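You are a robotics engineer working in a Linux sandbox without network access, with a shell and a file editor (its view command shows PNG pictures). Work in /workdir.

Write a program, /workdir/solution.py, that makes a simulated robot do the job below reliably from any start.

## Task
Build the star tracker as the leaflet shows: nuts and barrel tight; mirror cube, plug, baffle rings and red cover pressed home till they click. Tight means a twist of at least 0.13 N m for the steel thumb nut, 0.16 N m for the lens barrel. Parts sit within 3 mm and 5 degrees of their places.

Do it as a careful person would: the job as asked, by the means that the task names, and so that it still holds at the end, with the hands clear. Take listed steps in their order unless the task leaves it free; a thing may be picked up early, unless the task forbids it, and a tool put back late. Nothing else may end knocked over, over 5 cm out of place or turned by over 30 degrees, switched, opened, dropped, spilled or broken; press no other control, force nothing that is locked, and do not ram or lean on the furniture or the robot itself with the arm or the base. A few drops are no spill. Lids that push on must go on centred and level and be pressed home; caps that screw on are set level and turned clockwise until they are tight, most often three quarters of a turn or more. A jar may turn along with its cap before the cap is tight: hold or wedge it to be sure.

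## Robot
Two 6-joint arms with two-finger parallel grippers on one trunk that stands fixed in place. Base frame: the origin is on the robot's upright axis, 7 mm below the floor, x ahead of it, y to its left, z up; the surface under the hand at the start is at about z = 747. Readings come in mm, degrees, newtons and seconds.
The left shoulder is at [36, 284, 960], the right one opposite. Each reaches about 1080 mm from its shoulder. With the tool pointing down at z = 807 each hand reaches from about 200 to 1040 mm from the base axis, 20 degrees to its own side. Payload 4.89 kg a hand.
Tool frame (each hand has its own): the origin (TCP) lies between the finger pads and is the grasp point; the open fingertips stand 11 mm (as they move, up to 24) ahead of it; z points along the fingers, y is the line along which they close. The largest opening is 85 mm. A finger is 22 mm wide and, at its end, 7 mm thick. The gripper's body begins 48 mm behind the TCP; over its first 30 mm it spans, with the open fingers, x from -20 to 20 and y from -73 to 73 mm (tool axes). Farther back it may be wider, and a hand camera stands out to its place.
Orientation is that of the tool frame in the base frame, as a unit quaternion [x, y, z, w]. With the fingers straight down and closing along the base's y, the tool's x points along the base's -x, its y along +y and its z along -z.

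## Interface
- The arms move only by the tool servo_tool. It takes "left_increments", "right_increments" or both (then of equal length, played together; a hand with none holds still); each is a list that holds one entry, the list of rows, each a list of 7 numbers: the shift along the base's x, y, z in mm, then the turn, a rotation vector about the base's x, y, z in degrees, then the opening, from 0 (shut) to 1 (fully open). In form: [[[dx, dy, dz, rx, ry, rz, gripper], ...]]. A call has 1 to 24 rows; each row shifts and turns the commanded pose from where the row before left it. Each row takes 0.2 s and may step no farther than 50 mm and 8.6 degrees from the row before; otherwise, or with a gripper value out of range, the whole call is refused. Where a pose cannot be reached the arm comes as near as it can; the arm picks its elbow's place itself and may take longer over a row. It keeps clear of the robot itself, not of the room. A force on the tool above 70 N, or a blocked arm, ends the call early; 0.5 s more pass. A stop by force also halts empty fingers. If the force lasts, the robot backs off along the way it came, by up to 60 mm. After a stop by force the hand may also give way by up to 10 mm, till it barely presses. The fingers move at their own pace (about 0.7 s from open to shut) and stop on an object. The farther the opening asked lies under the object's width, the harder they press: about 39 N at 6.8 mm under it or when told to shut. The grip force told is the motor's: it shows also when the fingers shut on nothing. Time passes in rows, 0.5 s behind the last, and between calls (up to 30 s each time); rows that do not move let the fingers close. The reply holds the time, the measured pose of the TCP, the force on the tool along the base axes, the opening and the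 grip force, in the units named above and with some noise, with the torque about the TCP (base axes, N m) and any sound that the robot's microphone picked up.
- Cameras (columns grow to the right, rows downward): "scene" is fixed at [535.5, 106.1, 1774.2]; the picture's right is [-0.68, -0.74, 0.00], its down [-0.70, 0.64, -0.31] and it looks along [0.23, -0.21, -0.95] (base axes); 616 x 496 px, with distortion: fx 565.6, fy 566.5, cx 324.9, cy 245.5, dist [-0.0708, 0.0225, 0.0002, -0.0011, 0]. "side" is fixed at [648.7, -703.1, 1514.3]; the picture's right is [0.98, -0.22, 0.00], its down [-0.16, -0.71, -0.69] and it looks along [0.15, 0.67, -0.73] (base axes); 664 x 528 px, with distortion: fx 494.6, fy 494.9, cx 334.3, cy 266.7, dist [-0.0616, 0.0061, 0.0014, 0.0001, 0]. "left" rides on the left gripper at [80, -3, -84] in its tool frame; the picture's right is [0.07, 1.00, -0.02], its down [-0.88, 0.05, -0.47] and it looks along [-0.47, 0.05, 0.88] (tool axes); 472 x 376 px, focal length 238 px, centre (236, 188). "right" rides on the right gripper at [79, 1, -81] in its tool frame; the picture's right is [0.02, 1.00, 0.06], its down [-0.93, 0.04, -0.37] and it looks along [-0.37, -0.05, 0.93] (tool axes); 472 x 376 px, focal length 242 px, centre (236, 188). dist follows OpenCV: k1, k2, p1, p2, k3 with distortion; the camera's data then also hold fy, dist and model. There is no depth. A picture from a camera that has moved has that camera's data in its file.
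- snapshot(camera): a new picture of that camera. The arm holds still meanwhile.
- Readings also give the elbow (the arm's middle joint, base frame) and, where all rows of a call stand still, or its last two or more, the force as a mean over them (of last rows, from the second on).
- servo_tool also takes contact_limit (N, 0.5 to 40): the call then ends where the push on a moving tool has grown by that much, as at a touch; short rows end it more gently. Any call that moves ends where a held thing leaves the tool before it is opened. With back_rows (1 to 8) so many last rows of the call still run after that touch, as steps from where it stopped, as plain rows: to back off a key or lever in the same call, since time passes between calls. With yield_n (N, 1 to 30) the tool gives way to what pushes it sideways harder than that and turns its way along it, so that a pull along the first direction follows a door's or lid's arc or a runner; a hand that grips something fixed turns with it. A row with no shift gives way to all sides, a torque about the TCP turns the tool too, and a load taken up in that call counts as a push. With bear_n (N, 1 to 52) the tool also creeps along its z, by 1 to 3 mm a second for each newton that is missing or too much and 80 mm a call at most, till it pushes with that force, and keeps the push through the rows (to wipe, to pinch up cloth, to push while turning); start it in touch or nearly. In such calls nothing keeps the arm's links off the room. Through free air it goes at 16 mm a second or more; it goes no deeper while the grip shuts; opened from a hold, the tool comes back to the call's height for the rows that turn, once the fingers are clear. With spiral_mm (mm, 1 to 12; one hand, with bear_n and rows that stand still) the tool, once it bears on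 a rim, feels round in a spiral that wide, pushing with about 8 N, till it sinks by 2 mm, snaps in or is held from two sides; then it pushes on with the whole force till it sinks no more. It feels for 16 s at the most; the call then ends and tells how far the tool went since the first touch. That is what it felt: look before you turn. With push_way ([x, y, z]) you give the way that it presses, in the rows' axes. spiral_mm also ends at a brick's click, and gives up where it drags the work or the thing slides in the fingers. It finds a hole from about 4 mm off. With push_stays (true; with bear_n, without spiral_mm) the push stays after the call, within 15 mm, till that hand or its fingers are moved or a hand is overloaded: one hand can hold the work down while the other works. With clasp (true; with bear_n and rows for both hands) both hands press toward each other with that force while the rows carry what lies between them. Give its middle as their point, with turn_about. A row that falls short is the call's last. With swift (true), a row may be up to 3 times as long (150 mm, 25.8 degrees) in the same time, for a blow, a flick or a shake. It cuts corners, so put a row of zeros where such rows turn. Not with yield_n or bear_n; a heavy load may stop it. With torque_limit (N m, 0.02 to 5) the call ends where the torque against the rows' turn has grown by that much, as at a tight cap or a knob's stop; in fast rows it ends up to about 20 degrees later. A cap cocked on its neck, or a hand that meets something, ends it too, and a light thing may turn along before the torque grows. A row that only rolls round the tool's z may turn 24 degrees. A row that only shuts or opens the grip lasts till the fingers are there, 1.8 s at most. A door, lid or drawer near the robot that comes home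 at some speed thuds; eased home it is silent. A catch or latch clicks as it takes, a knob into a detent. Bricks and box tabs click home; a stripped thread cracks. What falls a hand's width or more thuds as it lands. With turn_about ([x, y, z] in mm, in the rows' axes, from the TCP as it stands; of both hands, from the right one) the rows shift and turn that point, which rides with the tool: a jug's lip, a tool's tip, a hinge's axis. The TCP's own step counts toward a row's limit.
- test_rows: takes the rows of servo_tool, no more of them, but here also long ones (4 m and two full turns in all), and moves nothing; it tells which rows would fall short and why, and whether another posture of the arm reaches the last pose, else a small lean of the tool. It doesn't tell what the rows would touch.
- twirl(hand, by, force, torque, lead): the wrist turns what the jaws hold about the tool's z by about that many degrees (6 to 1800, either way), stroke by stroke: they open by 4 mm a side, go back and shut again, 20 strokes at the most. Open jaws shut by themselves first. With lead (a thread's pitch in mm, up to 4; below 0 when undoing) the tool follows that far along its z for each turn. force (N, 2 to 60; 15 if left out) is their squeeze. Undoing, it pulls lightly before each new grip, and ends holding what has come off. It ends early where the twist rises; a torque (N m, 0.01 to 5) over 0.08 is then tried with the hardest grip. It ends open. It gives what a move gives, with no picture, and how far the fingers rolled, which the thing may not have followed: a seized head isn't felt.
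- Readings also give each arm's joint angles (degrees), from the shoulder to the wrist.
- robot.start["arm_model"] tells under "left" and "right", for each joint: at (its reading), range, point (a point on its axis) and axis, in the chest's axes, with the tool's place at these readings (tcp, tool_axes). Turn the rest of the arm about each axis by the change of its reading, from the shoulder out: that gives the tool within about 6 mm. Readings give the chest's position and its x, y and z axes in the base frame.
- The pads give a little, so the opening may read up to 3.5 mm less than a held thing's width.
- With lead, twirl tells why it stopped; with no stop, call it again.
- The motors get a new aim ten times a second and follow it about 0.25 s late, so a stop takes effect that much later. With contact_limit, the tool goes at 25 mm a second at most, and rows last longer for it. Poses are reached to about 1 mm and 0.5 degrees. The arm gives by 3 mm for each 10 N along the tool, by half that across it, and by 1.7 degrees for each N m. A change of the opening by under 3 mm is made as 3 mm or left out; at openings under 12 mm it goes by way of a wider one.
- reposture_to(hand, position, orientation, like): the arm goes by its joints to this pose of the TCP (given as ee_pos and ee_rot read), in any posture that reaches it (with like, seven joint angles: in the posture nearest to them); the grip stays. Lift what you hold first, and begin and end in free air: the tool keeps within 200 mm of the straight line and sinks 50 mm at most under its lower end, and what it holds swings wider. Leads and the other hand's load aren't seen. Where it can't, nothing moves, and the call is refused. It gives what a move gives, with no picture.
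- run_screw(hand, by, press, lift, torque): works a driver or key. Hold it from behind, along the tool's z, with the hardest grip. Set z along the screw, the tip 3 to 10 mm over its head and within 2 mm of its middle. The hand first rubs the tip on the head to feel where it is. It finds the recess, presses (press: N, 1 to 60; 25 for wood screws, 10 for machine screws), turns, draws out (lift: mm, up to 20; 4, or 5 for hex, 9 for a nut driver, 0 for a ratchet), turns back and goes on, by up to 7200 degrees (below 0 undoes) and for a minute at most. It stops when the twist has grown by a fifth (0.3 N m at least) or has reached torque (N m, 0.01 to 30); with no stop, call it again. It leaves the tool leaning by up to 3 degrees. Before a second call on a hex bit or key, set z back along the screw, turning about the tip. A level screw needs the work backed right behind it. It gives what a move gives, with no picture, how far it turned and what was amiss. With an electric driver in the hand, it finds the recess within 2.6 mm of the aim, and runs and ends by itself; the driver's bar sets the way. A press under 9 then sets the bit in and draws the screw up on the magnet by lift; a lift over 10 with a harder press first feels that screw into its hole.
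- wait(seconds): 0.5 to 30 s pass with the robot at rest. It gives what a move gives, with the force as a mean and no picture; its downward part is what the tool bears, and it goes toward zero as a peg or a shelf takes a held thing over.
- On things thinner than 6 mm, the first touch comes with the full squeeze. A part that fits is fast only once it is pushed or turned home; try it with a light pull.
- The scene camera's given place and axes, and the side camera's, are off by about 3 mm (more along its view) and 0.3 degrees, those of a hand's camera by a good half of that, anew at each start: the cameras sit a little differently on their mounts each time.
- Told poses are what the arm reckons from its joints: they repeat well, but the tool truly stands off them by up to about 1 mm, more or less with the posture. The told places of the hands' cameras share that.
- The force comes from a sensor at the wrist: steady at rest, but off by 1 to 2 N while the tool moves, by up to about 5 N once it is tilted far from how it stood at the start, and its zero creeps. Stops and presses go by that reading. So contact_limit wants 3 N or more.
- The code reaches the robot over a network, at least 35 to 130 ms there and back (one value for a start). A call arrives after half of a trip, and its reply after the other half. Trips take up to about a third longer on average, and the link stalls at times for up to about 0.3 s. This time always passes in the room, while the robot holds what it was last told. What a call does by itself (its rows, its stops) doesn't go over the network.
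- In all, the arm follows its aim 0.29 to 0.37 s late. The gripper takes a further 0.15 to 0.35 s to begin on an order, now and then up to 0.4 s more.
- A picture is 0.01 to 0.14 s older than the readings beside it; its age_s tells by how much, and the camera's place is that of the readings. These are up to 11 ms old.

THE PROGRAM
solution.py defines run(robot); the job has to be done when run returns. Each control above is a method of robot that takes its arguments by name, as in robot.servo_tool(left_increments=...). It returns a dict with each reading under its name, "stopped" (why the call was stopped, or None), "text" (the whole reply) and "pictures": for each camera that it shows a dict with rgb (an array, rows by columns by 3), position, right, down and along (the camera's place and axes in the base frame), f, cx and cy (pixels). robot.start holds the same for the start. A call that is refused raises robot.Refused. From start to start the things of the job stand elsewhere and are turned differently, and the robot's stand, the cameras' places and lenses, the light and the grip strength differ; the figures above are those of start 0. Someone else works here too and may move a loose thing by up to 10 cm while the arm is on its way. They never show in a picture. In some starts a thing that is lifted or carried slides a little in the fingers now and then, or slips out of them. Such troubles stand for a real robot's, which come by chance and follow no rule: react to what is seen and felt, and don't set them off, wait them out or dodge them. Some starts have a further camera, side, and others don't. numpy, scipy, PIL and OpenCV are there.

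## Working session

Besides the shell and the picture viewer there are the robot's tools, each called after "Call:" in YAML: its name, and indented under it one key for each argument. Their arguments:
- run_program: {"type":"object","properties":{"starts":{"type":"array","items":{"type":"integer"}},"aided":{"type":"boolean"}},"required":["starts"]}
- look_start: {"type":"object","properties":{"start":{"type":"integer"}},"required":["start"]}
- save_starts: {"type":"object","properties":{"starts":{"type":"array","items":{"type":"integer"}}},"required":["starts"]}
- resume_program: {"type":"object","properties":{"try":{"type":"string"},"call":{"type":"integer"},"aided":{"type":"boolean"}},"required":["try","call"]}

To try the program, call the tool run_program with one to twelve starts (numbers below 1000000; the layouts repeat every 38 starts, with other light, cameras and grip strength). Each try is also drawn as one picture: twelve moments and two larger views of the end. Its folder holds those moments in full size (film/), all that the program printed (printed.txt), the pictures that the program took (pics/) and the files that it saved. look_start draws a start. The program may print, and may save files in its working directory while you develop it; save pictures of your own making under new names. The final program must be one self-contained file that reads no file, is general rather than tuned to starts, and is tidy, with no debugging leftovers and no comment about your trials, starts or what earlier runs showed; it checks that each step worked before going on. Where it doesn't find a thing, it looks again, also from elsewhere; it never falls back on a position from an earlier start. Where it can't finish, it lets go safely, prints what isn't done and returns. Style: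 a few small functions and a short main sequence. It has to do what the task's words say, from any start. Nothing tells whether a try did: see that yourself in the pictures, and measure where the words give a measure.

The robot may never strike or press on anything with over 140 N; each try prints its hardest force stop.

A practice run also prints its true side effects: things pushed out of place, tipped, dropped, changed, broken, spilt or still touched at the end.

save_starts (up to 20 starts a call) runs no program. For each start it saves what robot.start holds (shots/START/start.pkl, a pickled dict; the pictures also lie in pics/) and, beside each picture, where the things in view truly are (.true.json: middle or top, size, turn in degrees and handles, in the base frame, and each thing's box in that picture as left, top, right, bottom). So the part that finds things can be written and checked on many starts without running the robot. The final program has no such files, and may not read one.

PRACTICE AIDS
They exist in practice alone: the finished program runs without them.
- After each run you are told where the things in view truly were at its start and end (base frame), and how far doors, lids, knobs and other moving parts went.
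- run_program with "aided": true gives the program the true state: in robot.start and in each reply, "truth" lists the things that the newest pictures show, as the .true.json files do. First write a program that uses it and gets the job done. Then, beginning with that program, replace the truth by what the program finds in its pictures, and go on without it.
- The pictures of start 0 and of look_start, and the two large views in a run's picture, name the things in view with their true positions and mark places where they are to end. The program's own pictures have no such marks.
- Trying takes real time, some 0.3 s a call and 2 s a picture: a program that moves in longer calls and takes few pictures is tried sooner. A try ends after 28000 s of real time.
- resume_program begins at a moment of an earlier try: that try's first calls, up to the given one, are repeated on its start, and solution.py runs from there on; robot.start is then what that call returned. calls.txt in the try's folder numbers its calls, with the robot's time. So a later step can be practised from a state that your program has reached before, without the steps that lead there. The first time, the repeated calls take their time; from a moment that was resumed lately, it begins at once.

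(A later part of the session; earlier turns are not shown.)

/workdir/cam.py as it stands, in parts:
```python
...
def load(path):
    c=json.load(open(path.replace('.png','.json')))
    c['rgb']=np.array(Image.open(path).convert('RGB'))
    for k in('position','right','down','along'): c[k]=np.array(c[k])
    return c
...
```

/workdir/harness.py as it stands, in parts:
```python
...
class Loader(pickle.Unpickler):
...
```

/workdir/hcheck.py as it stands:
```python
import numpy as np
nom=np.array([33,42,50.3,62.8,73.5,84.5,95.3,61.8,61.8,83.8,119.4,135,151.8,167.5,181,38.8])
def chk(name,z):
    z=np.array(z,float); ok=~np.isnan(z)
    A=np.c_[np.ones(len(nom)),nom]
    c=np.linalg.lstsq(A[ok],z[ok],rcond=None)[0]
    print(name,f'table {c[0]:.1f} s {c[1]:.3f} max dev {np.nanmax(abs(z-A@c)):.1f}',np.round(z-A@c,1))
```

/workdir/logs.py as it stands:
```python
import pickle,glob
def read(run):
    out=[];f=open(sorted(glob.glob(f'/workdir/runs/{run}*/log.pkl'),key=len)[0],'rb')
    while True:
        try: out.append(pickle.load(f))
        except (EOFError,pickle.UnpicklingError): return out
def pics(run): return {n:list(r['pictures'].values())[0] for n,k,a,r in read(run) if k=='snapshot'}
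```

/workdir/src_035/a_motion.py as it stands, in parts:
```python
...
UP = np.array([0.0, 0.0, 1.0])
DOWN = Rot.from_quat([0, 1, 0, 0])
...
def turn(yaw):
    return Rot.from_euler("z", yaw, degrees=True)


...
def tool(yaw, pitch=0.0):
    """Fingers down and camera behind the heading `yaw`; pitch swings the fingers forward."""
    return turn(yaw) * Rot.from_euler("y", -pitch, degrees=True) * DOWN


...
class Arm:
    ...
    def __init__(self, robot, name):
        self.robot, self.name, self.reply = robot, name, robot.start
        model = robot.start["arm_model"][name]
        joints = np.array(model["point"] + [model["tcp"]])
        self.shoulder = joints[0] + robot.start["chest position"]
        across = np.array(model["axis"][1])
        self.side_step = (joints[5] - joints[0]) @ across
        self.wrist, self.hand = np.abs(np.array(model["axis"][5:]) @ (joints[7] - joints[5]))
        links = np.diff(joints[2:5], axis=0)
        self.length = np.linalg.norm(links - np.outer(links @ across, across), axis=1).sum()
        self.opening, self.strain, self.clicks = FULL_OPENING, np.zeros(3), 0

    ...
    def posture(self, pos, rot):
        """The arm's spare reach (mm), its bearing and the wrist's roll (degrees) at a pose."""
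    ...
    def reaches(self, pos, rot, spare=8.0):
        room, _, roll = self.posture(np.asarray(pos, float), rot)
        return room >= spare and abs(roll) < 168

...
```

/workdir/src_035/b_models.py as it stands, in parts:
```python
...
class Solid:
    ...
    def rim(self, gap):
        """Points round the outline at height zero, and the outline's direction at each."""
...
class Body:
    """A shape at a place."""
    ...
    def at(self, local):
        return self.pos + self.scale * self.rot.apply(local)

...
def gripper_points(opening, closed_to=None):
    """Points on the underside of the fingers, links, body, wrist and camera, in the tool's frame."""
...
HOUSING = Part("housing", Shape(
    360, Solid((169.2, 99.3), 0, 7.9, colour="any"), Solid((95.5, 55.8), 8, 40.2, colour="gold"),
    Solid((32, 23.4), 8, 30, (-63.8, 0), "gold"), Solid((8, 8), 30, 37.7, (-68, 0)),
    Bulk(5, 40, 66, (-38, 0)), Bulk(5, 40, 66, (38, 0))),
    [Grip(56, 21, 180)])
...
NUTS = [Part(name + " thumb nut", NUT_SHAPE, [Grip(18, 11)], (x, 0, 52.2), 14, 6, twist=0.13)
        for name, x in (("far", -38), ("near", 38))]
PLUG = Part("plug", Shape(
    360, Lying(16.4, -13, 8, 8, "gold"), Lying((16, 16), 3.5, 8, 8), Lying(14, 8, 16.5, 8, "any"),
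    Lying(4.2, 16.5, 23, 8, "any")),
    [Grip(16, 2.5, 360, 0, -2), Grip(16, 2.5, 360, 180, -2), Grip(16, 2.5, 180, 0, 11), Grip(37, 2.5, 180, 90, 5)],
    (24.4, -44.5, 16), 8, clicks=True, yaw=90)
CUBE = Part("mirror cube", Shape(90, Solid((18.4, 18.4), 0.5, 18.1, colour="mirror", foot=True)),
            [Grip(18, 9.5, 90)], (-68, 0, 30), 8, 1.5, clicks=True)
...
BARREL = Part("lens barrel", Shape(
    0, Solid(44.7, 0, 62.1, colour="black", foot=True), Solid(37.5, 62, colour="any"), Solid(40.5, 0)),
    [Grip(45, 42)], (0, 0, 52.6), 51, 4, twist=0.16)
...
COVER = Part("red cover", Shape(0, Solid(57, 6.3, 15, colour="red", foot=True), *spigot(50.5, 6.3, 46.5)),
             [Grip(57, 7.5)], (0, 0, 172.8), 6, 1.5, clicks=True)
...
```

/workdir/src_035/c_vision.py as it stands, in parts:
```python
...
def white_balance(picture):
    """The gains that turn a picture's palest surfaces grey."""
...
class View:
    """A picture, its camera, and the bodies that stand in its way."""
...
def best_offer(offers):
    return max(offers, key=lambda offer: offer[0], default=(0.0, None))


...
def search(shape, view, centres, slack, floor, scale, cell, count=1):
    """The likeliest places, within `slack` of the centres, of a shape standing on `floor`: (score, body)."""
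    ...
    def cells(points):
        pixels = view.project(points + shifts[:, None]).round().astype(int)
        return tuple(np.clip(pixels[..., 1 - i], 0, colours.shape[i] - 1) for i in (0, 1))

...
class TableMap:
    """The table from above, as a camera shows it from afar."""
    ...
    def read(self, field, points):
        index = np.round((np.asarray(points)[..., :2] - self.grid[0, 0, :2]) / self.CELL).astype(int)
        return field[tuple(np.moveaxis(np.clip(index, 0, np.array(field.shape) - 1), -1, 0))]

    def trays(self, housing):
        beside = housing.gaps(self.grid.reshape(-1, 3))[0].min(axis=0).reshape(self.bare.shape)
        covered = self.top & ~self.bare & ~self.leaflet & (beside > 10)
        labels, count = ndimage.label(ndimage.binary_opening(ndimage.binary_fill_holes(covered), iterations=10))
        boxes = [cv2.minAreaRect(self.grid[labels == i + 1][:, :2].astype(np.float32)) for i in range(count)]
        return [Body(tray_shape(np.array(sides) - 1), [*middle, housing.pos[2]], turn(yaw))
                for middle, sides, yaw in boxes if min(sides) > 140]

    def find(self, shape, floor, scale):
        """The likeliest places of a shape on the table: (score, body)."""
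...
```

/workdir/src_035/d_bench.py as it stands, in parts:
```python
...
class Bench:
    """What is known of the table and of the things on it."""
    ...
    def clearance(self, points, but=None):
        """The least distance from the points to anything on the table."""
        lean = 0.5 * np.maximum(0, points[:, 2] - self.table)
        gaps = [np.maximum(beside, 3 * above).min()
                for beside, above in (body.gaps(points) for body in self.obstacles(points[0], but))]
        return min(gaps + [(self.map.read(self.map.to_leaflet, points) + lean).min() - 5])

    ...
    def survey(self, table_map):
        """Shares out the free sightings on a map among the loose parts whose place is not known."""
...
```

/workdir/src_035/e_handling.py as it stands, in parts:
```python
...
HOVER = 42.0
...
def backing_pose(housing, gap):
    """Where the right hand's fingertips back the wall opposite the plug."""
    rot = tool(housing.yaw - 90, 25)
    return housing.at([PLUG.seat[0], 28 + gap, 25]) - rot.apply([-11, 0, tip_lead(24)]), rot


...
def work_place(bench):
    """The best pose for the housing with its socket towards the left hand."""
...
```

View /workdir/v/drop220.png

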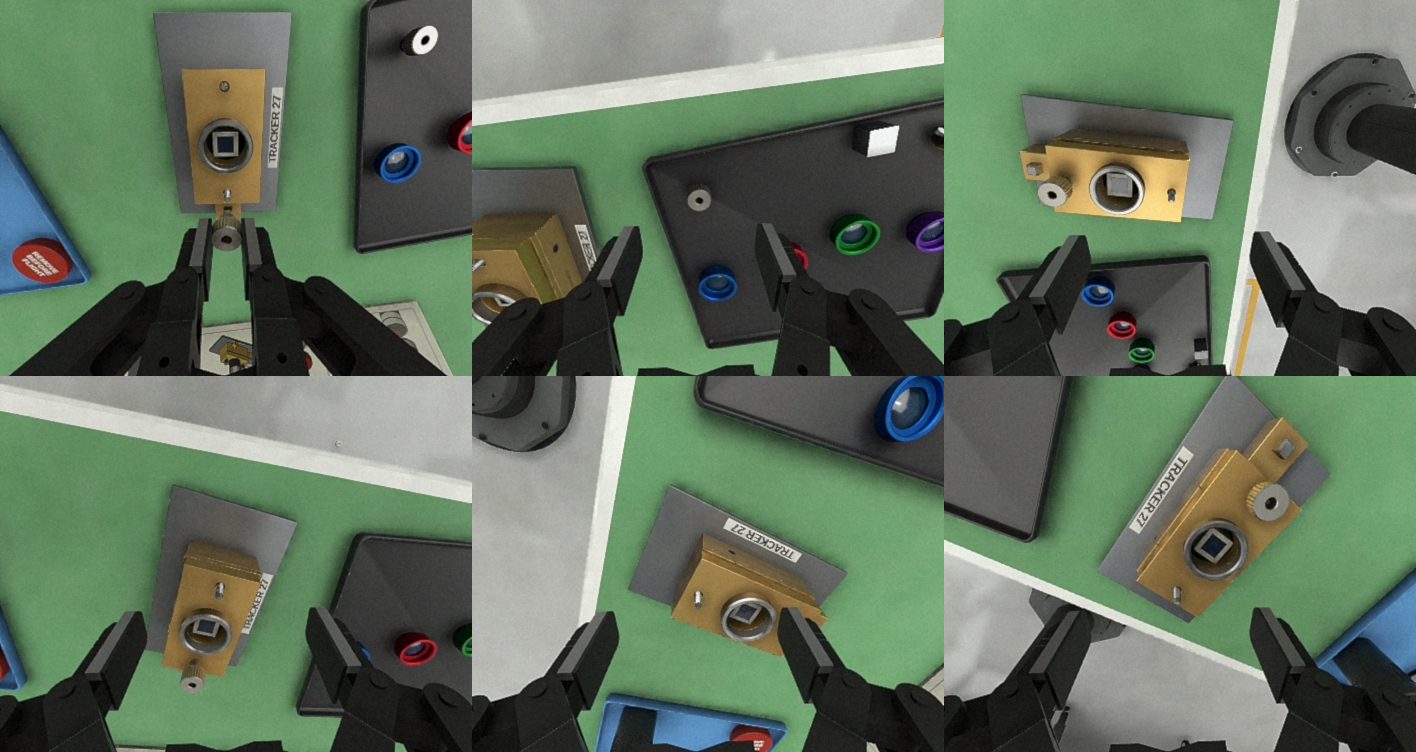

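```bash
cd /workdir && python3 - <<'E'
import re,glob,numpy as np,collections
D=collections.defaultdict(list)
for f in sorted(glob.glob('runs/0[23]*/out.txt')):
    L=open(f).read().split('\n'); i=0
    while i<len(L):
        l=L[i]
        if l.startswith('Trying again') and ('left the tool' in l or 'slipped out' in l):
            ex=[]; j=i+1
            while j<len(L) and not L[j].startswith('Trying') and '=====' not in L[j] and 'seize' not in L[j]:
                m=re.search(r'examine\s+(.*?) \[([^\]]*)\]\s+-> ([\d.-]+) \[([^\]]*)\]',L[j])
                if m: ex.append((m[1],np.fromstring(m[2],sep=' '),float(m[3]),np.fromstring(m[4],sep=' ')))
                j+=1
            if ex:
                b=max(ex,key=lambda e:e[2]); d=(b[3]-ex[0][1])[:2]
                k=ex[0][0].split()[-1]
                D[k].append(int(np.hypot(*d)) if b[2]>0.55 else -1)
        i+=1
for k,v in D.items(): print(k,len(v),sorted(v))
E
grep -l "on the floor" -r runs/*/printed.txt runs/*/out.txt 2>/dev/null | head
python3 - <<'E'
from hcheck import *
np.set_printoptions(linewidth=200,suppress=True)
n=np.nan
for k,z in {211:[762,770,778,790,801,811,822,789,789,810,844,860,875,890,903,768],
212:[774,783,790,802,813,823,834,801,801,822,856,872,n,902,915,780],
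213:[768,777,785,798,809,820,831,797,797,818,854,870,886,902,915,774],
214:[777,785,793,805,815,825,836,803,803,824,858,873,888,903,915,783],
215:[781,789,796,808,819,829,839,807,807,827,861,876,891,906,918,786],
216:[769,778,785,798,808,819,829,796,796,817,852,867,883,898,911,775],
217:[772,780,787,799,809,820,830,798,798,818,852,867,882,896,909,777],
218:[779,788,795,808,818,828,839,806,806,827,861,877,892,907,920,785],
219:[766,774,782,794,804,815,825,792,792,813,847,862,878,893,905,771],
221:[772,781,788,801,812,823,834,800,800,821,857,873,889,905,918,778],
222:[773,781,788,801,811,821,832,799,799,820,854,869,884,899,912,778]}.items(): chk(k,z)
E
```

```text
mount 8 [0, 2, 3, 11, 37, 45, 53, 67]
cell 4 [33, 55, 57, 97]
barrel 4 [34, 54, 66, 75]
nut 4 [0, 65, 85, 90]
211 table 730.3 s 0.955 max dev 0.8 [ 0.2 -0.4 -0.3 -0.3  0.5  0.   0.7 -0.3 -0.3 -0.3 -0.3  0.8 -0.2 -0.2 -0.1  0.6]
212 table 742.5 s 0.954 max dev 0.8 [ 0.   0.5 -0.5 -0.4  0.4 -0.1  0.6 -0.4 -0.4 -0.4 -0.4  0.8  nan -0.2 -0.1  0.5]
213 table 735.5 s 0.994 max dev 0.8 [-0.3 -0.2 -0.5  0.1  0.5  0.5  0.8  0.1  0.1 -0.8 -0.1  0.4 -0.3  0.1 -0.4 -0. ]
214 table 745.9 s 0.937 max dev 0.8 [ 0.2 -0.3 -0.   0.2  0.2 -0.1  0.8 -0.8 -0.8 -0.4  0.2  0.6 -0.1  0.1 -0.5  0.7]
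215 table 749.8 s 0.931 max dev 0.8 [ 0.5  0.1 -0.6 -0.3  0.8  0.5  0.4 -0.3 -0.3 -0.8 -0.   0.5 -0.2  0.2 -0.4  0.1]
216 table 737.3 s 0.960 max dev 0.7 [ 0.   0.4 -0.6  0.4  0.2  0.6  0.2 -0.6 -0.6 -0.7  0.1  0.1  0.  -0.1 -0.   0.5]
217 table 740.8 s 0.930 max dev 0.7 [ 0.5  0.1 -0.6 -0.2 -0.2  0.6  0.6 -0.3 -0.3 -0.7  0.2  0.7  0.1 -0.5 -0.1  0.1]
218 table 747.7 s 0.952 max dev 0.8 [-0.1  0.3 -0.6  0.5  0.4 -0.1  0.6 -0.5 -0.5 -0.5 -0.4  0.8 -0.2 -0.2 -0.   0.4]
219 table 734.4 s 0.945 max dev 0.8 [ 0.5 -0.1  0.1  0.3  0.2  0.8  0.6 -0.8 -0.8 -0.6 -0.2  0.   0.2  0.3 -0.4 -0. ]
221 table 739.1 s 0.989 max dev 1.0 [ 0.3  0.4 -0.8 -0.2  0.2  0.3  0.6 -0.2 -0.2 -1.  -0.2  0.4 -0.2  0.2 -0.1  0.5]
222 table 741.4 s 0.942 max dev 0.8 [ 0.5  0.1 -0.8  0.5  0.4  0.   0.8 -0.6 -0.6 -0.3  0.1  0.4 -0.4 -0.2  0.1  0.1]
```

```bash
cd /workdir && cat drops2.py; grep -h -i "drop" runs/034*/out.txt | head -5; cat dev.py; ls shots | wc -l; ls shots | tr '\n' ' '
```

```text
_line_up,DROPPED=line_up,[]
def line_up(bench,hand,way):
    part=hand.part; rng=np.random.default_rng(int(bench.robot.start['left_ee_pos'][0]*100)+STEPS.index(part))
    if part.name in DROPPED or part is CUBE or rng.random()>DROP_RATE: return _line_up(bench,hand,way)
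    DROPPED.append(part.name); kind=rng.random()
    ok=lambda p: hand.reaches(p+120*UP,hand.rot,40) and bench.map.read(bench.map.to_edge,p)>110
    others=[b for n,b in bench.bodies.items() if ok(b.pos) and n!='housing']
    if kind<0.15:
        pos,rot=seat_pose(bench,hand); bench.travel(hand,pos-(part.entry*bench.scale+12)*way+12*UP,rot)
    else:
        if others and kind<0.65:
            o=others[rng.integers(len(others))]; rim=o.at(o.shape.solids[0].plan.rim(4)[0]); p=rim[rng.integers(len(rim))]
            w=p-o.pos; p=p+w/np.linalg.norm(w)*rng.uniform(0.1,0.5)*part.shape.radius
        else:
            rim=np.array([p for t in bench.trays for p in t.at(t.shape.solids[0].rim(10)[0]) if ok(p)]); p=rim[rng.integers(len(rim))]+rng.normal(0,3,3)
        pos=np.r_[p[:2],hand.pos[2]]; pos[2]+=rng.uniform(10,25)-bench.headroom(pos+hand.rot.apply(hand.points()))
        bench.travel(hand,pos,hand.rot)
    hand.jaws(hand.width+10)
    raise Trouble(f'the DROP {part.name}')
Trying again: the DROP lens mount
Trying again: the DROP far thumb nut
Trying again: the DROP blue lens cell
Trying again: the DROP lens mount
Trying again: the DROP red lens cell
"""common dev prelude: exec(open('dev.py').read())"""
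import sys,json,glob
exec(''.join(open(f).read() for f in sorted(glob.glob('/workdir/src/*.py')))+open('/workdir/harness.py').read())
from cam import load,montage
from logs import read
FITLOG=()
def state(run,n):
    """bench at the last checkpoint before call n, hands at call n, and the view of call n"""
    global REC
    d=sorted(glob.glob(f'/workdir/runs/{run}*'),key=len)[0]; L=read(run)
    k=max(m for m in (int(f.split('state')[-1][:-4]) for f in glob.glob(d+'/state*.pkl')) if m<=n)
    b=Loader(open(f'{d}/state{k}.pkl','rb')).load()[2]; v=h=None
    for m,kind,a,r in L:
        if m>n: break
        for g in b.hands:
            if g.name+'_increments' in a: g.reply=r
        if kind=='snapshot':
            h=next((g for g in b.hands if g.name==a['camera']),None); p=r['pictures'][a['camera']]
            if a['camera'] in L[0][3].get('pictures',{}): p={**p,'rgb':np.clip(p['rgb']*white_balance(L[0][3]['pictures'][a['camera']]),0,255)}
            v=View(p,h.trim,[Body(gripper_shape(h.width),h.pos,h.rot)]) if h else View(p,b.scene_trim)
    return b,h,v
def overlay(v,bodies,half=40,k=6,centre=None):
    c=np.round(v.project(bodies[0].pos if centre is None else centre)).astype(int); M=np.array([[k,0,k*(half-c[0])],[0,k,k*(half-c[1])]],float)
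    im=cv2.warpAffine(np.array(v.picture['rgb'],np.uint8),M,(2*half*k,2*half*k),flags=cv2.INTER_CUBIC)
    for B in bodies:
        P=B.at(B.shape.edges(B.local(v.eye),1.5)[0]); P=P[v.sees(P)]
        for q in v.project(P): cv2.circle(im,tuple((M@[*q,1]).astype(int)),1,(255,0,255),-1)
    return im
if os.path.exists('/workdir/v/b.png'): os.remove('/workdir/v/b.png')
60
0 1 10 1000 1001 1002 1003 1004 1005 1006 1007 1008 1009 1010 1011 1012 1013 1014 1015 1016 1017 1018 11 12 126 13 14 15 16 17 18 19 2 20 21 22 23 24 25 26 27 28 29 3 30 31 32 33 34 35 36 37 38 39 4 5 6 7 8 9 
```

```bash
cd /workdir && nproc && cat > t40.py <<'E'
exec(open('dev.py').read())
import multiprocessing as mp, types
TS={199:(749,.974),200:(750.3,.967),201:(736.6,.933),202:(739.3,.969),203:(737.2,.995),204:(734.6,.941),205:(738.1,1),206:(735.1,.944),207:(740.7,.977),208:(732.4,.948),209:(746.4,.936),210:(744.4,.989),
211:(730.3,.955),212:(742.5,.954),213:(735.5,.994),214:(745.9,.937),215:(749.8,.931),216:(737.3,.96),217:(740.8,.93),218:(747.7,.952),219:(734.4,.945),220:(740.5,.95),221:(739.1,.989),222:(741.4,.942)}
START=pickle.load(open('shots/0/start.pkl','rb'))
def bench_for(s):
    d=glob.glob(f'runs/03[567]_start{s}')[0]
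    if s<199:
        k=sorted(int(f.split('state')[-1][:-4]) for f in glob.glob(d+'/state*.pkl'))[1]
        b=Loader(open(f'{d}/state{k}.pkl','rb')).load()[2]
    else:
        b=Bench(types.SimpleNamespace(start=START)); b.table,b.scale=TS[s]
        f=sorted(glob.glob(d+'/pics/*_scene.png'))[1]; j=json.load(open(f[:-3]+'json'))
        j['rgb']=cv2.imread(f)[...,::-1]
        for k in ('position','right','down','along'): j[k]=np.array(j[k],float)
        j['rgb']=j['rgb']*white_balance(j)
        b.map=TableMap(View(j),b.table+8)
        H=best_offer(b.map.find(HOUSING.shape,b.table,b.scale))[1]
        b.bodies['housing'],b.trays=H,b.map.trays(H); b.survey(b.map)
    del b.bodies['housing']
    return b
def terms(bench, body):
    outline = body.at(1.03 * body.shape.solids[0].rim(10)[0])
    edge = bench.map.read(bench.map.to_edge, outline).min()
    gap, backing = min(edge, bench.clearance(outline)), backing_pose(body, 8)
    if gap < 2 or not bench.hands[1].reaches(backing[0] + HOVER * UP, backing[1], 25):
        return -np.inf
    plugging = body.at([PLUG.seat[0], -70, 42]), tool(body.yaw + 90)
    room = min(bench.clearance(pos + rot.apply(gripper_points(40))) for pos, rot in (backing, plugging))
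    reach = min(hand.posture(body.pos + height * UP, DOWN)[0] for hand, height in zip(bench.hands, (170, 235)))
    ROWS.append([*body.pos[:2],body.yaw%360,gap,edge,room,reach,bench.map.read(bench.map.to_edge,body.at(NUTS[1].seat)),bench.map.read(bench.map.to_leaflet,body.pos)])
    return 0
place_merit=terms
def job(s):
    global ROWS; ROWS=[]; cv2.setNumThreads(1)
    work_place(bench_for(s)); return s,np.array(ROWS)
with mp.Pool(4) as p: pickle.dump(dict(p.map(job,range(187,223))),open('t40.pkl','wb'))
E
time OMP_NUM_THREADS=1 PYTHONPATH=. python3 t40.py
```

```text
2Traceback (most recent call last):
  File "/workdir/t40.py", line 1, in <module>
    exec(open('dev.py').read())
    ~~~~^^^^^^^^^^^^^^^^^^^^^^^
  File "<string>", line 3, in <module>
  File "<string>", line 5, in <module>
ModuleNotFoundError: No module named 'cv2'

real	0m0.056s
user	0m0.046s
sys	0m0.008s
```

```bash
cd /workdir && time OMP_NUM_THREADS=1 python3 t40.py
```

```text
real	4m1.758s
user	7m53.303s
sys	0m4.425s
```

```bash
cd /workdir && cat > t41.py <<'E'
import pickle,numpy as np
D=pickle.load(open('t40.pkl','rb')); m=np.minimum
def old(x,y,yaw,gap,edge,room,reach,st,lf): return m(gap,20)+.15*m(edge,70)+.4*m(reach,70)+30*(reach>10)+2*m(room,8)-.1*abs(yaw-180)
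def new(x,y,yaw,gap,edge,room,reach,st,lf): return m(gap,20)+.3*m(edge,130)+.6*m(reach,35)+30*(reach>10)+2*m(room,8)-.2*abs(yaw-180)
for s,R in D.items():
    print(s,' | '.join(' '.join(f'{v:4.0f}' for v in R[f(*R.T).argmax()][[0,2,3,4,6,7]]) for f in (old,new)))
E
python3 t41.py
```

```text
187  764  195   22   22  -23   70 |  764  195   22   22  -23   70
188  764  180   29   58   70  106 |  797  165   23   84   38  140
189  764  165   72   72   71  127 |  808  195   86  113   35  171
190  754  180   63   79   76  126 |  808  180   61  133   32  180
191  754  180   36   55   70  110 |  808  180   29  113   31  168
192  700  180   23   23   65   76 |  743  180   24   67   32  119
193  754  180   33   76   74  128 |  797  180   26  119   38  171
194  764  180   62   68   72  119 |  808  180   44  112   36  162
195  764  180   39   58   70  106 |  797  165   28   85   38  142
196  764  195   24   62   67  121 |  808  180   47  108   31  161
197  732  180   22   46   73   99 |  786  180   23  100   30  153
198  732  180   21   21   68   74 |  775  180   20   63   33  116
199  754  180   58   58   65  104 |  808  180   26  112   31  158
200  710  165   21   21   40   71 |  721  165   22   32   32   82
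201  764  180   56   56   71  104 |  808  180   48  100   30  148
202  732  195   23   26   69   77 |  775  180   25   69   29  124
203  764  180   42   68   70  122 |  808  180   30  112   34  166
204  721  180   25   29   69   84 |  764  165   26   78   35  125
205  764  165   39   39   70   90 |  808  165   78   78   34  129
206  743  180   45   76   71  124 |  797  180   28  131   39  179
207  732  180   20   20   62   72 |  764  180   26   53   37  105
208  764  135   14   14   10   74 |  754  165    2    7   25   56
209  754  165   26   76   71  131 |  797  180   20  126   30  171
210  775  165   18   18   59   76 |  786  180   36   36   35   85
211  754  210   19   19   43   77 |  764  210   18   30   34   88
212  754  180   40   79   78  126 |  808  180   54  133   33  180
213  721  180   22   22   69   76 |  754  180   19   56   37  111
214  721  165   23   27   73   76 |  743  180   24   52   37  104
215  754  180   23   69   70  119 |  797  180   28  113   34  162
216  689  180   26   26   45   77 |  710  180   19   46   36   98
217  764  180   53   53   69  103 |  808  180   56   96   33  146
218  743  180   22   56   73  107 |  786  180   24  101   33  151
219  721  180   19   22   73   74 |  775  165   20   72   36  130
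220  754  180   39   39   73   90 |  808  180   78   92   33  143
221  700  165   19   24   29   75 |  700  165   19   24   29   75
222  786  195   20   28   25   76 |  786  195   20   28   25   76
```

```bash
cd /workdir && cat > t42.py <<'E'
exec(open('dev.py').read())
import re,types
b=Bench(types.SimpleNamespace(start=pickle.load(open('shots/0/start.pkl','rb'))))
R=[]
for f in sorted(glob.glob('runs/0[23]*/out.txt')):
    if int(f[5:8])<25: continue
    t=open(f).read(); m=re.findall(r'work_place.*?-> \[([^\]]*)\]',t)
    if not m or 'red cover' not in t.split('===== largest')[-1] or '===== largest' not in t: continue
    p=np.fromstring(m[-1],sep=' ')
    r=[h.posture(p+z*UP,DOWN)[0] for h,z in zip(b.hands,(170,235))]
    rings=t.split('===== smallest')[-1]; cells=t.split('===== purple')[-1].split('===== lens barrel')[0]
    side=[np.hypot(*np.fromstring(x,sep=' ')[:2])/abs(np.fromstring(x,sep=' ')[2]) for x in re.findall(r'press r\S*.*? (?:18|27|36|45)  ->  \[([^\]]*)\]',rings)]
    R.append([r[0],r[1],cells.count('] dip'),rings.count('] dip'),t.count('pop'),t.count('did not go in'),t.count('spiral'),np.mean(side) if side else np.nan])
R=np.array(R); print(len(R)); np.set_printoptions(precision=2)
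for lo,hi in((-99,20),(20,45),(45,65),(65,200)):
    k=(R[:,1]>=lo)&(R[:,1]<hi); print('right',lo,hi,k.sum(),np.nanmean(R[k],0))
for lo,hi in((-99,20),(20,45),(45,65),(65,200)):
    k=(R[:,0]>=lo)&(R[:,0]<hi); print('left',lo,hi,k.sum(),np.nanmean(R[k],0))
E
python3 t42.py 2>&1 | grep -v Warn
```

```text
  k=(R[:,1]>=lo)&(R[:,1]<hi); print('right',lo,hi,k.sum(),np.nanmean(R[k],0))
63
right -99 20 2 [151.29 -22.86   4.5    5.     0.     0.     0.5     nan]
right 20 45 7 [120.3   36.33   4.     5.     0.29   0.14   1.43   0.09]
right 45 65 2 [113.53  63.7    4.     5.     0.     0.     2.     0.07]
right 65 200 52 [76.39 95.41  4.17  6.23  0.02  0.04  1.37  0.08]
left -99 20 1 [ 12.47 136.4    4.     5.     0.     0.     2.     0.08]
left 20 45 3 [ 28.2  185.29   4.     7.67   0.     0.     0.67   0.07]
left 45 65 3 [53.33 62.38  4.    6.67  0.    0.33  1.33  0.08]
left 65 200 54 [86.6  80.31  4.19  5.94  0.02  0.04  1.37  0.08]
```

```bash
cd /workdir && sed -i 's/.3\*m(edge,130)+.6\*m(reach,35)+30\*(reach>10)+2\*m(room,8)-.2\*abs/.2*m(edge,130)+.4*m(reach,40)+30*(reach>10)+2*m(room,8)-.1*abs/' t41.py && python3 t41.py | awk '{print $1,$2,$3,$6,$7,"|",$9,$10,$11,$12,$13,$14}' | paste - - ; grep -c pop runs/0[23]*/out.txt | grep -v ":0"
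```

```text
187 764 195 -23 70 | 764 195 22 22 -23 70	188 764 180 70 106 | 797 165 23 84 38 140
189 764 165 71 127 | 808 195 86 113 35 171	190 754 180 76 126 | 797 180 61 122 41 169
191 754 180 70 110 | 797 180 35 102 40 157	192 700 180 65 76 | 732 180 25 56 41 108
193 754 180 74 128 | 797 180 26 119 38 171	194 764 180 72 119 | 808 180 44 112 36 162
195 764 180 70 106 | 797 165 28 85 38 142	196 764 195 67 121 | 808 180 47 108 31 161
197 732 180 73 99 | 775 180 23 89 39 142	198 732 180 68 74 | 764 180 20 52 42 105
199 754 180 65 104 | 797 180 29 101 40 148	200 710 165 40 71 | 710 165 21 21 40 71
201 764 180 71 104 | 808 180 48 100 30 148	202 732 195 69 77 | 754 180 38 49 40 104
203 764 180 70 122 | 797 180 33 101 43 155	204 721 180 69 84 | 764 165 26 78 35 125
205 764 165 70 90 | 797 165 68 68 43 119	206 743 180 71 124 | 797 180 28 131 39 179
207 732 180 62 72 | 764 180 26 53 37 105	208 764 135 10 74 | 764 135 14 14 10 74
209 754 165 71 131 | 797 195 27 121 41 173	210 775 165 59 76 | 797 195 40 40 41 97
211 754 210 43 77 | 754 210 19 19 43 77	212 754 180 78 126 | 797 180 41 122 37 169
213 721 180 69 76 | 754 165 20 55 44 109	214 721 165 73 76 | 743 165 25 54 43 102
215 754 180 70 119 | 786 180 25 102 43 152	216 689 180 45 77 | 710 180 19 46 36 98
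217 764 180 69 103 | 797 180 57 85 42 135	218 743 180 73 107 | 775 180 26 90 41 140
219 721 180 73 74 | 775 165 20 72 36 130	220 754 180 73 90 | 797 180 76 81 42 132
221 700 165 29 75 | 700 165 19 24 29 75	222 786 195 25 76 | 786 195 20 28 25 76
runs/023_start120/out.txt:1
runs/024_start137/out.txt:1
runs/033_start175/out.txt:1
runs/034_start178/out.txt:1
```

```bash
cd /workdir && for r in 023_start120 024_start137 033_start175 034_start178; do echo "== $r $(grep work_place runs/$r/out.txt | tail -1)"; grep -B3 -A2 pop runs/$r/out.txt | cut -c1-150; done
```

```text
== 023_start120 [11 41s] work_place   -> [764.4 -25.2 745.9]/-165.0 
[467 914s] best check_load [761.4 -23.6 929.5]/14.8 d [-0.   0.1  0. ] [-0.2  0.  -0. ] sup 0.76
[470 919s] line_up  r[762.  -23.4 937.5]w55.1 [-0. -0. -1.]  -> [761.3 -23.7 928.5] 
[472 922s] press r[761.8 -23.4 932.6]w55.1 8  ->  [-1.8 -0.8  6.1] [0.02, -0.05, 0.03]
[473 939s] HEARD pop
[473 939s] press r[761.6 -24.9 930.6]w55.1 20 {'spiral_mm': 3} ->  [-0.8  1.6  7.2] [0.13, -0.04, 0.0]
[474 940s] press r[761.9 -24.6 930.2]w55.1 18  ->  [-2.2  1.2 17.2] [0.14, 0.04, 0.01]
== 024_start137 [11 41s] work_place   -> [721.2 -79.2 735.7]/180.0 
[451 933s] press r[712.7 -76.7 906.9]w52.6 8  ->  [-0.8 -0.2  7.3] [-0.04, 0.06, 0.02]
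[452 935s] press r[712.6 -76.7 906.8]w52.6 18  ->  [ 0.2 -0.9 16.4] [-0.08, 0.05, -0.02]
[453 937s] press r[712.9 -76.8 903.8]w52.6 27  ->  [-0.9 -1.4 25.3] [-0.12, 0.01, -0.01]
[459 947s] HEARD snap, pop
[459 947s] press r[713.  -76.7 913.5]w41.0 27  ->  [-2.5  0.8 14.6] [-0.09, 0.01, -0.01]
[460 948s] press_home  r[713.  -77.  933.8]w44.6 large baffle ring  -> 1.64 
== 033_start175 [27 110s] work_place   -> [732.  -79.2 736.9]/165.0 
[647 1413s] best check_load [727.5 -70.6 916. ]/-18.0/L2 d [ 0.1  0.4 -5.4] [0.6 2.3 0. ] sup 0.50
[647 1413s] best check_load [727.5 -70.6 913.7]/-18.1/L1 d [ 0.1  0.3 -7.6] [0.1 0.8 0. ] sup 0.81
[650 1418s] line_up  r[727.  -71.5 937.2]w56.3 [-0. -0. -1.]  -> [727.  -71.5 928.1] 
[651 1419s] HEARD pop
[652 1421s] HEARD snap
[652 1421s] press r[727.2 -72.1 928.8]w56.3 8  ->  [3.  1.  7.1] [-0.09, 0.11, 0.01]
== 034_start178 [11 46s] work_place   -> [699.6 136.8 736.9]/180.0 
[553 1094s] line_up  r[689.8 140.7 938.9]w54.2 [-0. -0. -1.]  -> [690.6 140.8 929.8] 
[555 1098s] press r[690.6 140.5 933.6]w54.2 8  ->  [ 2.5 -0.1  7.2] [0.06, 0.04, -0.02]
[555 1098s] dip r[690.6 140.5 933.6]w54.2 931.22  -> [-0.  1.  0.] 
[556 1099s] HEARD pop, pop
[556 1099s] press r[691.2 140.4 932.4]w54.2 18  ->  [ 3.9  0.  14.4] [0.03, -0.03, 0.01]
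[557 1101s] HEARD snap, snap
```

```bash
cd /workdir && cat > t43.py <<'E'
exec(open('dev.py').read())
import types
b=Bench(types.SimpleNamespace(start=pickle.load(open('shots/0/start.pkl','rb'))))
for x in (760,775,786,797,808):
    H=Body(HOUSING.shape,[x,-20,740],turn(180),0.97)
    print(x,[round(h.posture(H.pos+z*UP,DOWN)[0]) for h,z in zip(b.hands,(170,235))],
      {p.name:[round(h.posture(H.at(p.seat)+(p.entry+p.grips[0].tip+50)*UP,DOWN)[0]) for h in b.hands] for p in (NUTS[0],CUBE,BARREL,COVER)})
E
python3 t43.py
```

```text
760 [76, 76] {'far thumb nut': [55, 74], 'mirror cube': [35, 54], 'lens barrel': [69, 89], 'red cover': [58, 77]}
775 [63, 63] {'far thumb nut': [42, 61], 'mirror cube': [22, 41], 'lens barrel': [57, 76], 'red cover': [46, 65]}
786 [54, 54] {'far thumb nut': [33, 52], 'mirror cube': [12, 31], 'lens barrel': [48, 67], 'red cover': [37, 56]}
797 [45, 45] {'far thumb nut': [23, 42], 'mirror cube': [3, 21], 'lens barrel': [39, 58], 'red cover': [27, 46]}
808 [36, 36] {'far thumb nut': [14, 32], 'mirror cube': [-7, 11], 'lens barrel': [29, 48], 'red cover': [18, 37]}
```

```bash
cd /workdir && cmp solution.py runs/037_start222/solution.py && cmp solution.py runs/036_start199/solution.py && echo "solution.py is the file that was run"; grep -nE "open\(|pickle|truth|import os" solution.py; python3 - <<'E'
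import glob,cv2,numpy as np
tiles=[]
for s in [*range(199,220),221,222]:
    d=glob.glob(f'runs/03[67]_start{s}')[0]
    f=sorted(glob.glob(d+'/pics/*_right.png')+glob.glob(d+'/pics/*_left.png'))[-1]
    t=cv2.imread(f)[60:340,116:356].copy(); cv2.putText(t,str(s),(4,18),0,0.6,(0,255,255),2); tiles.append(t)
tiles.append(0*tiles[0])
cv2.imwrite('v/ends.png',np.vstack([np.hstack(tiles[i:i+6]) for i in range(0,24,6)]))
E
```

```text
solution.py is the file that was run
```

View /workdir/v/ends.png

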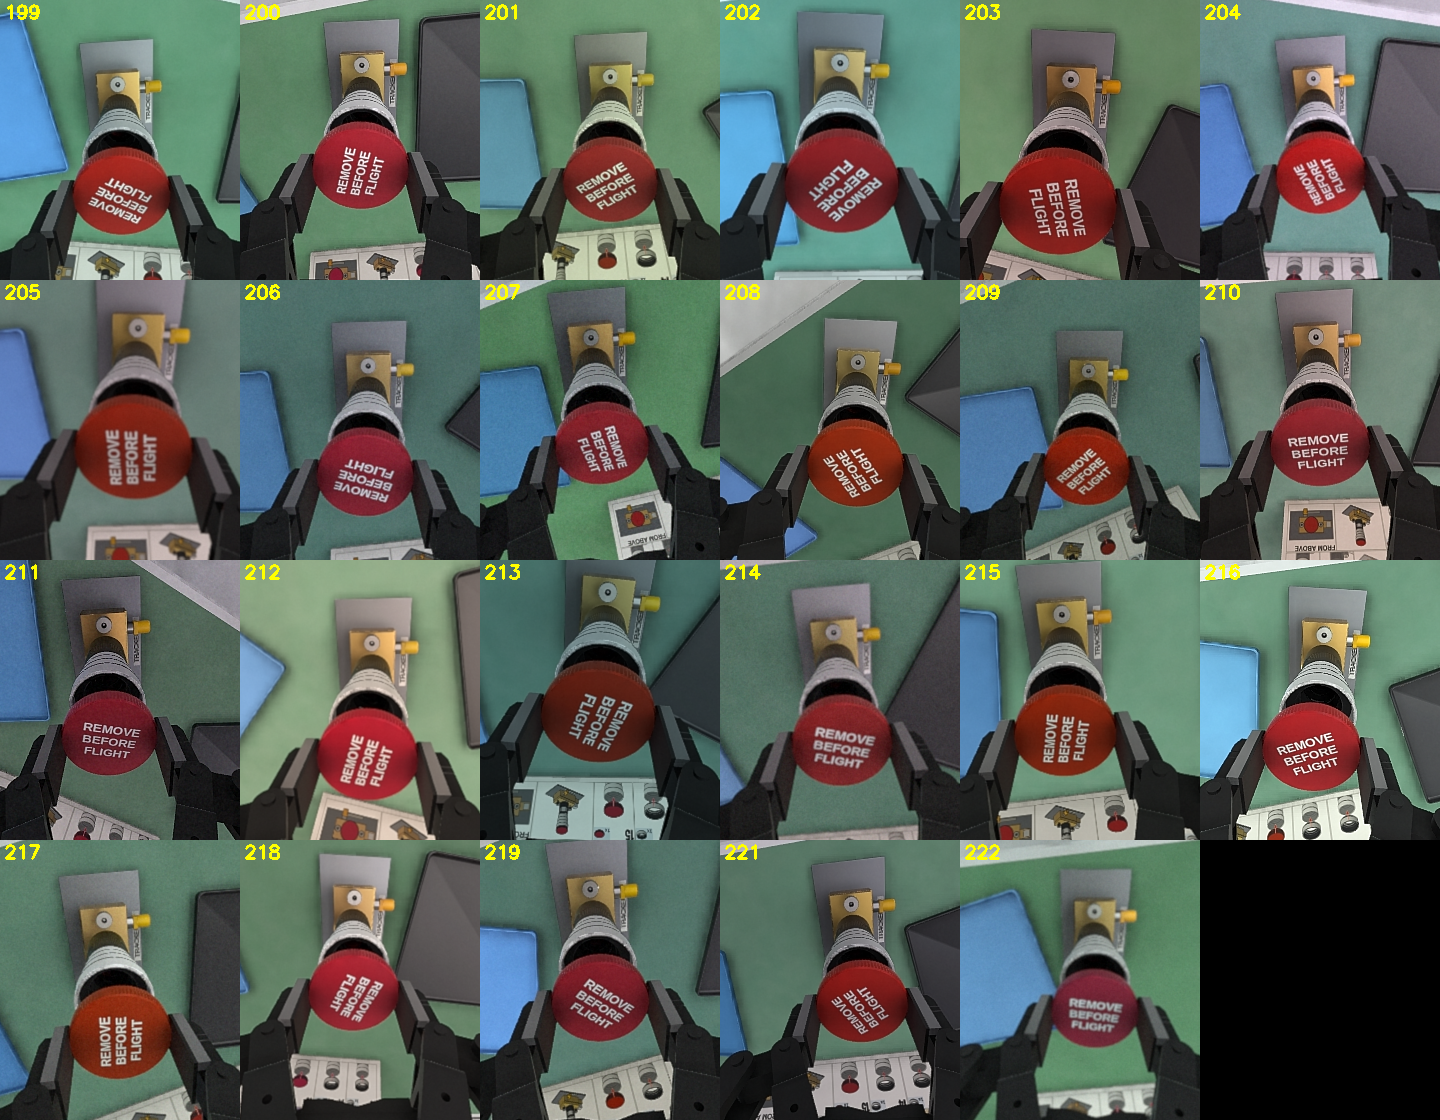

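View /workdir/runs/037_start212/film.png

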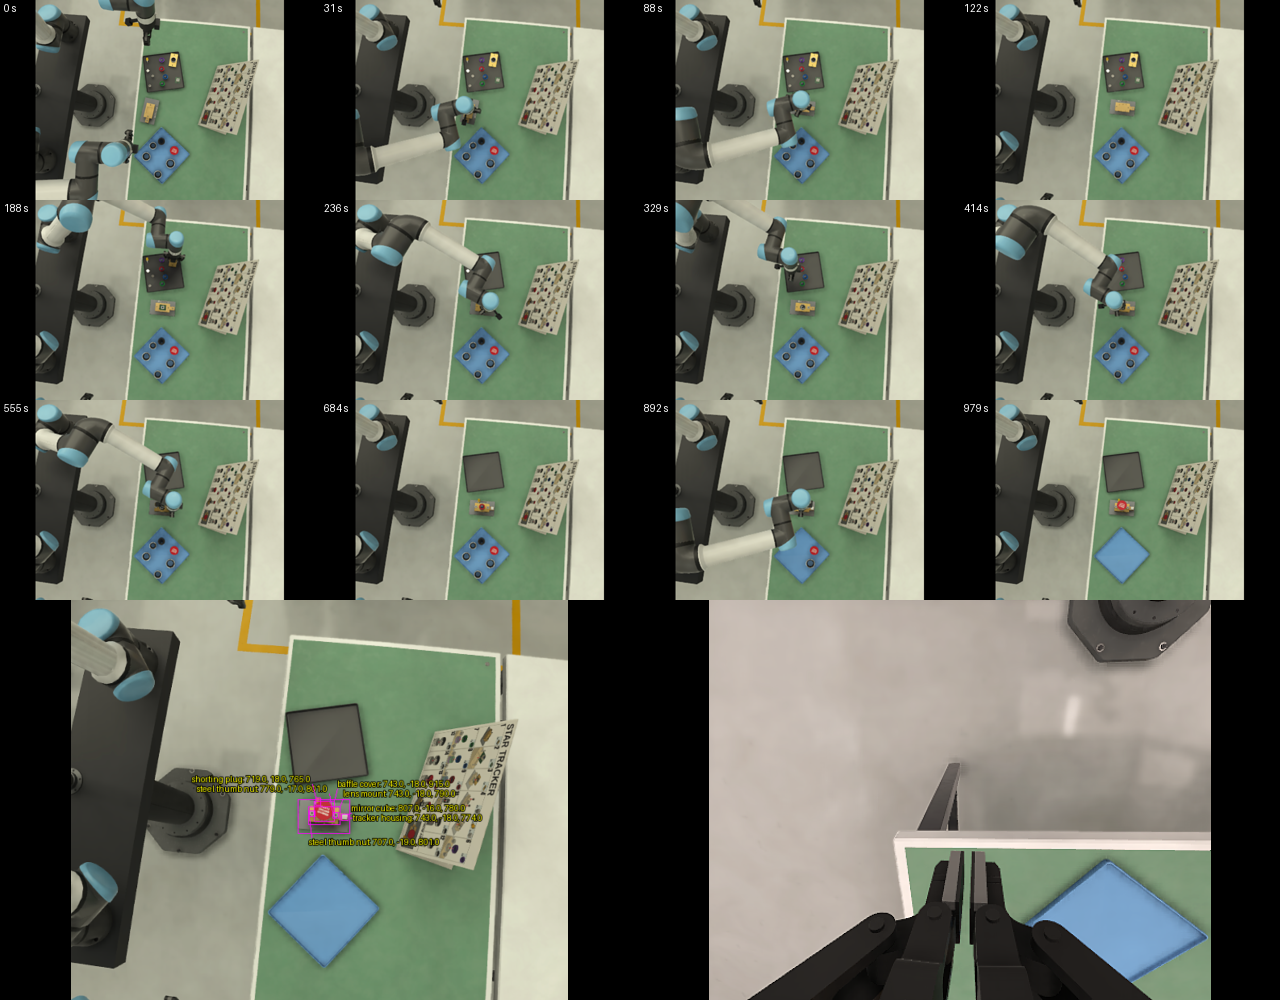

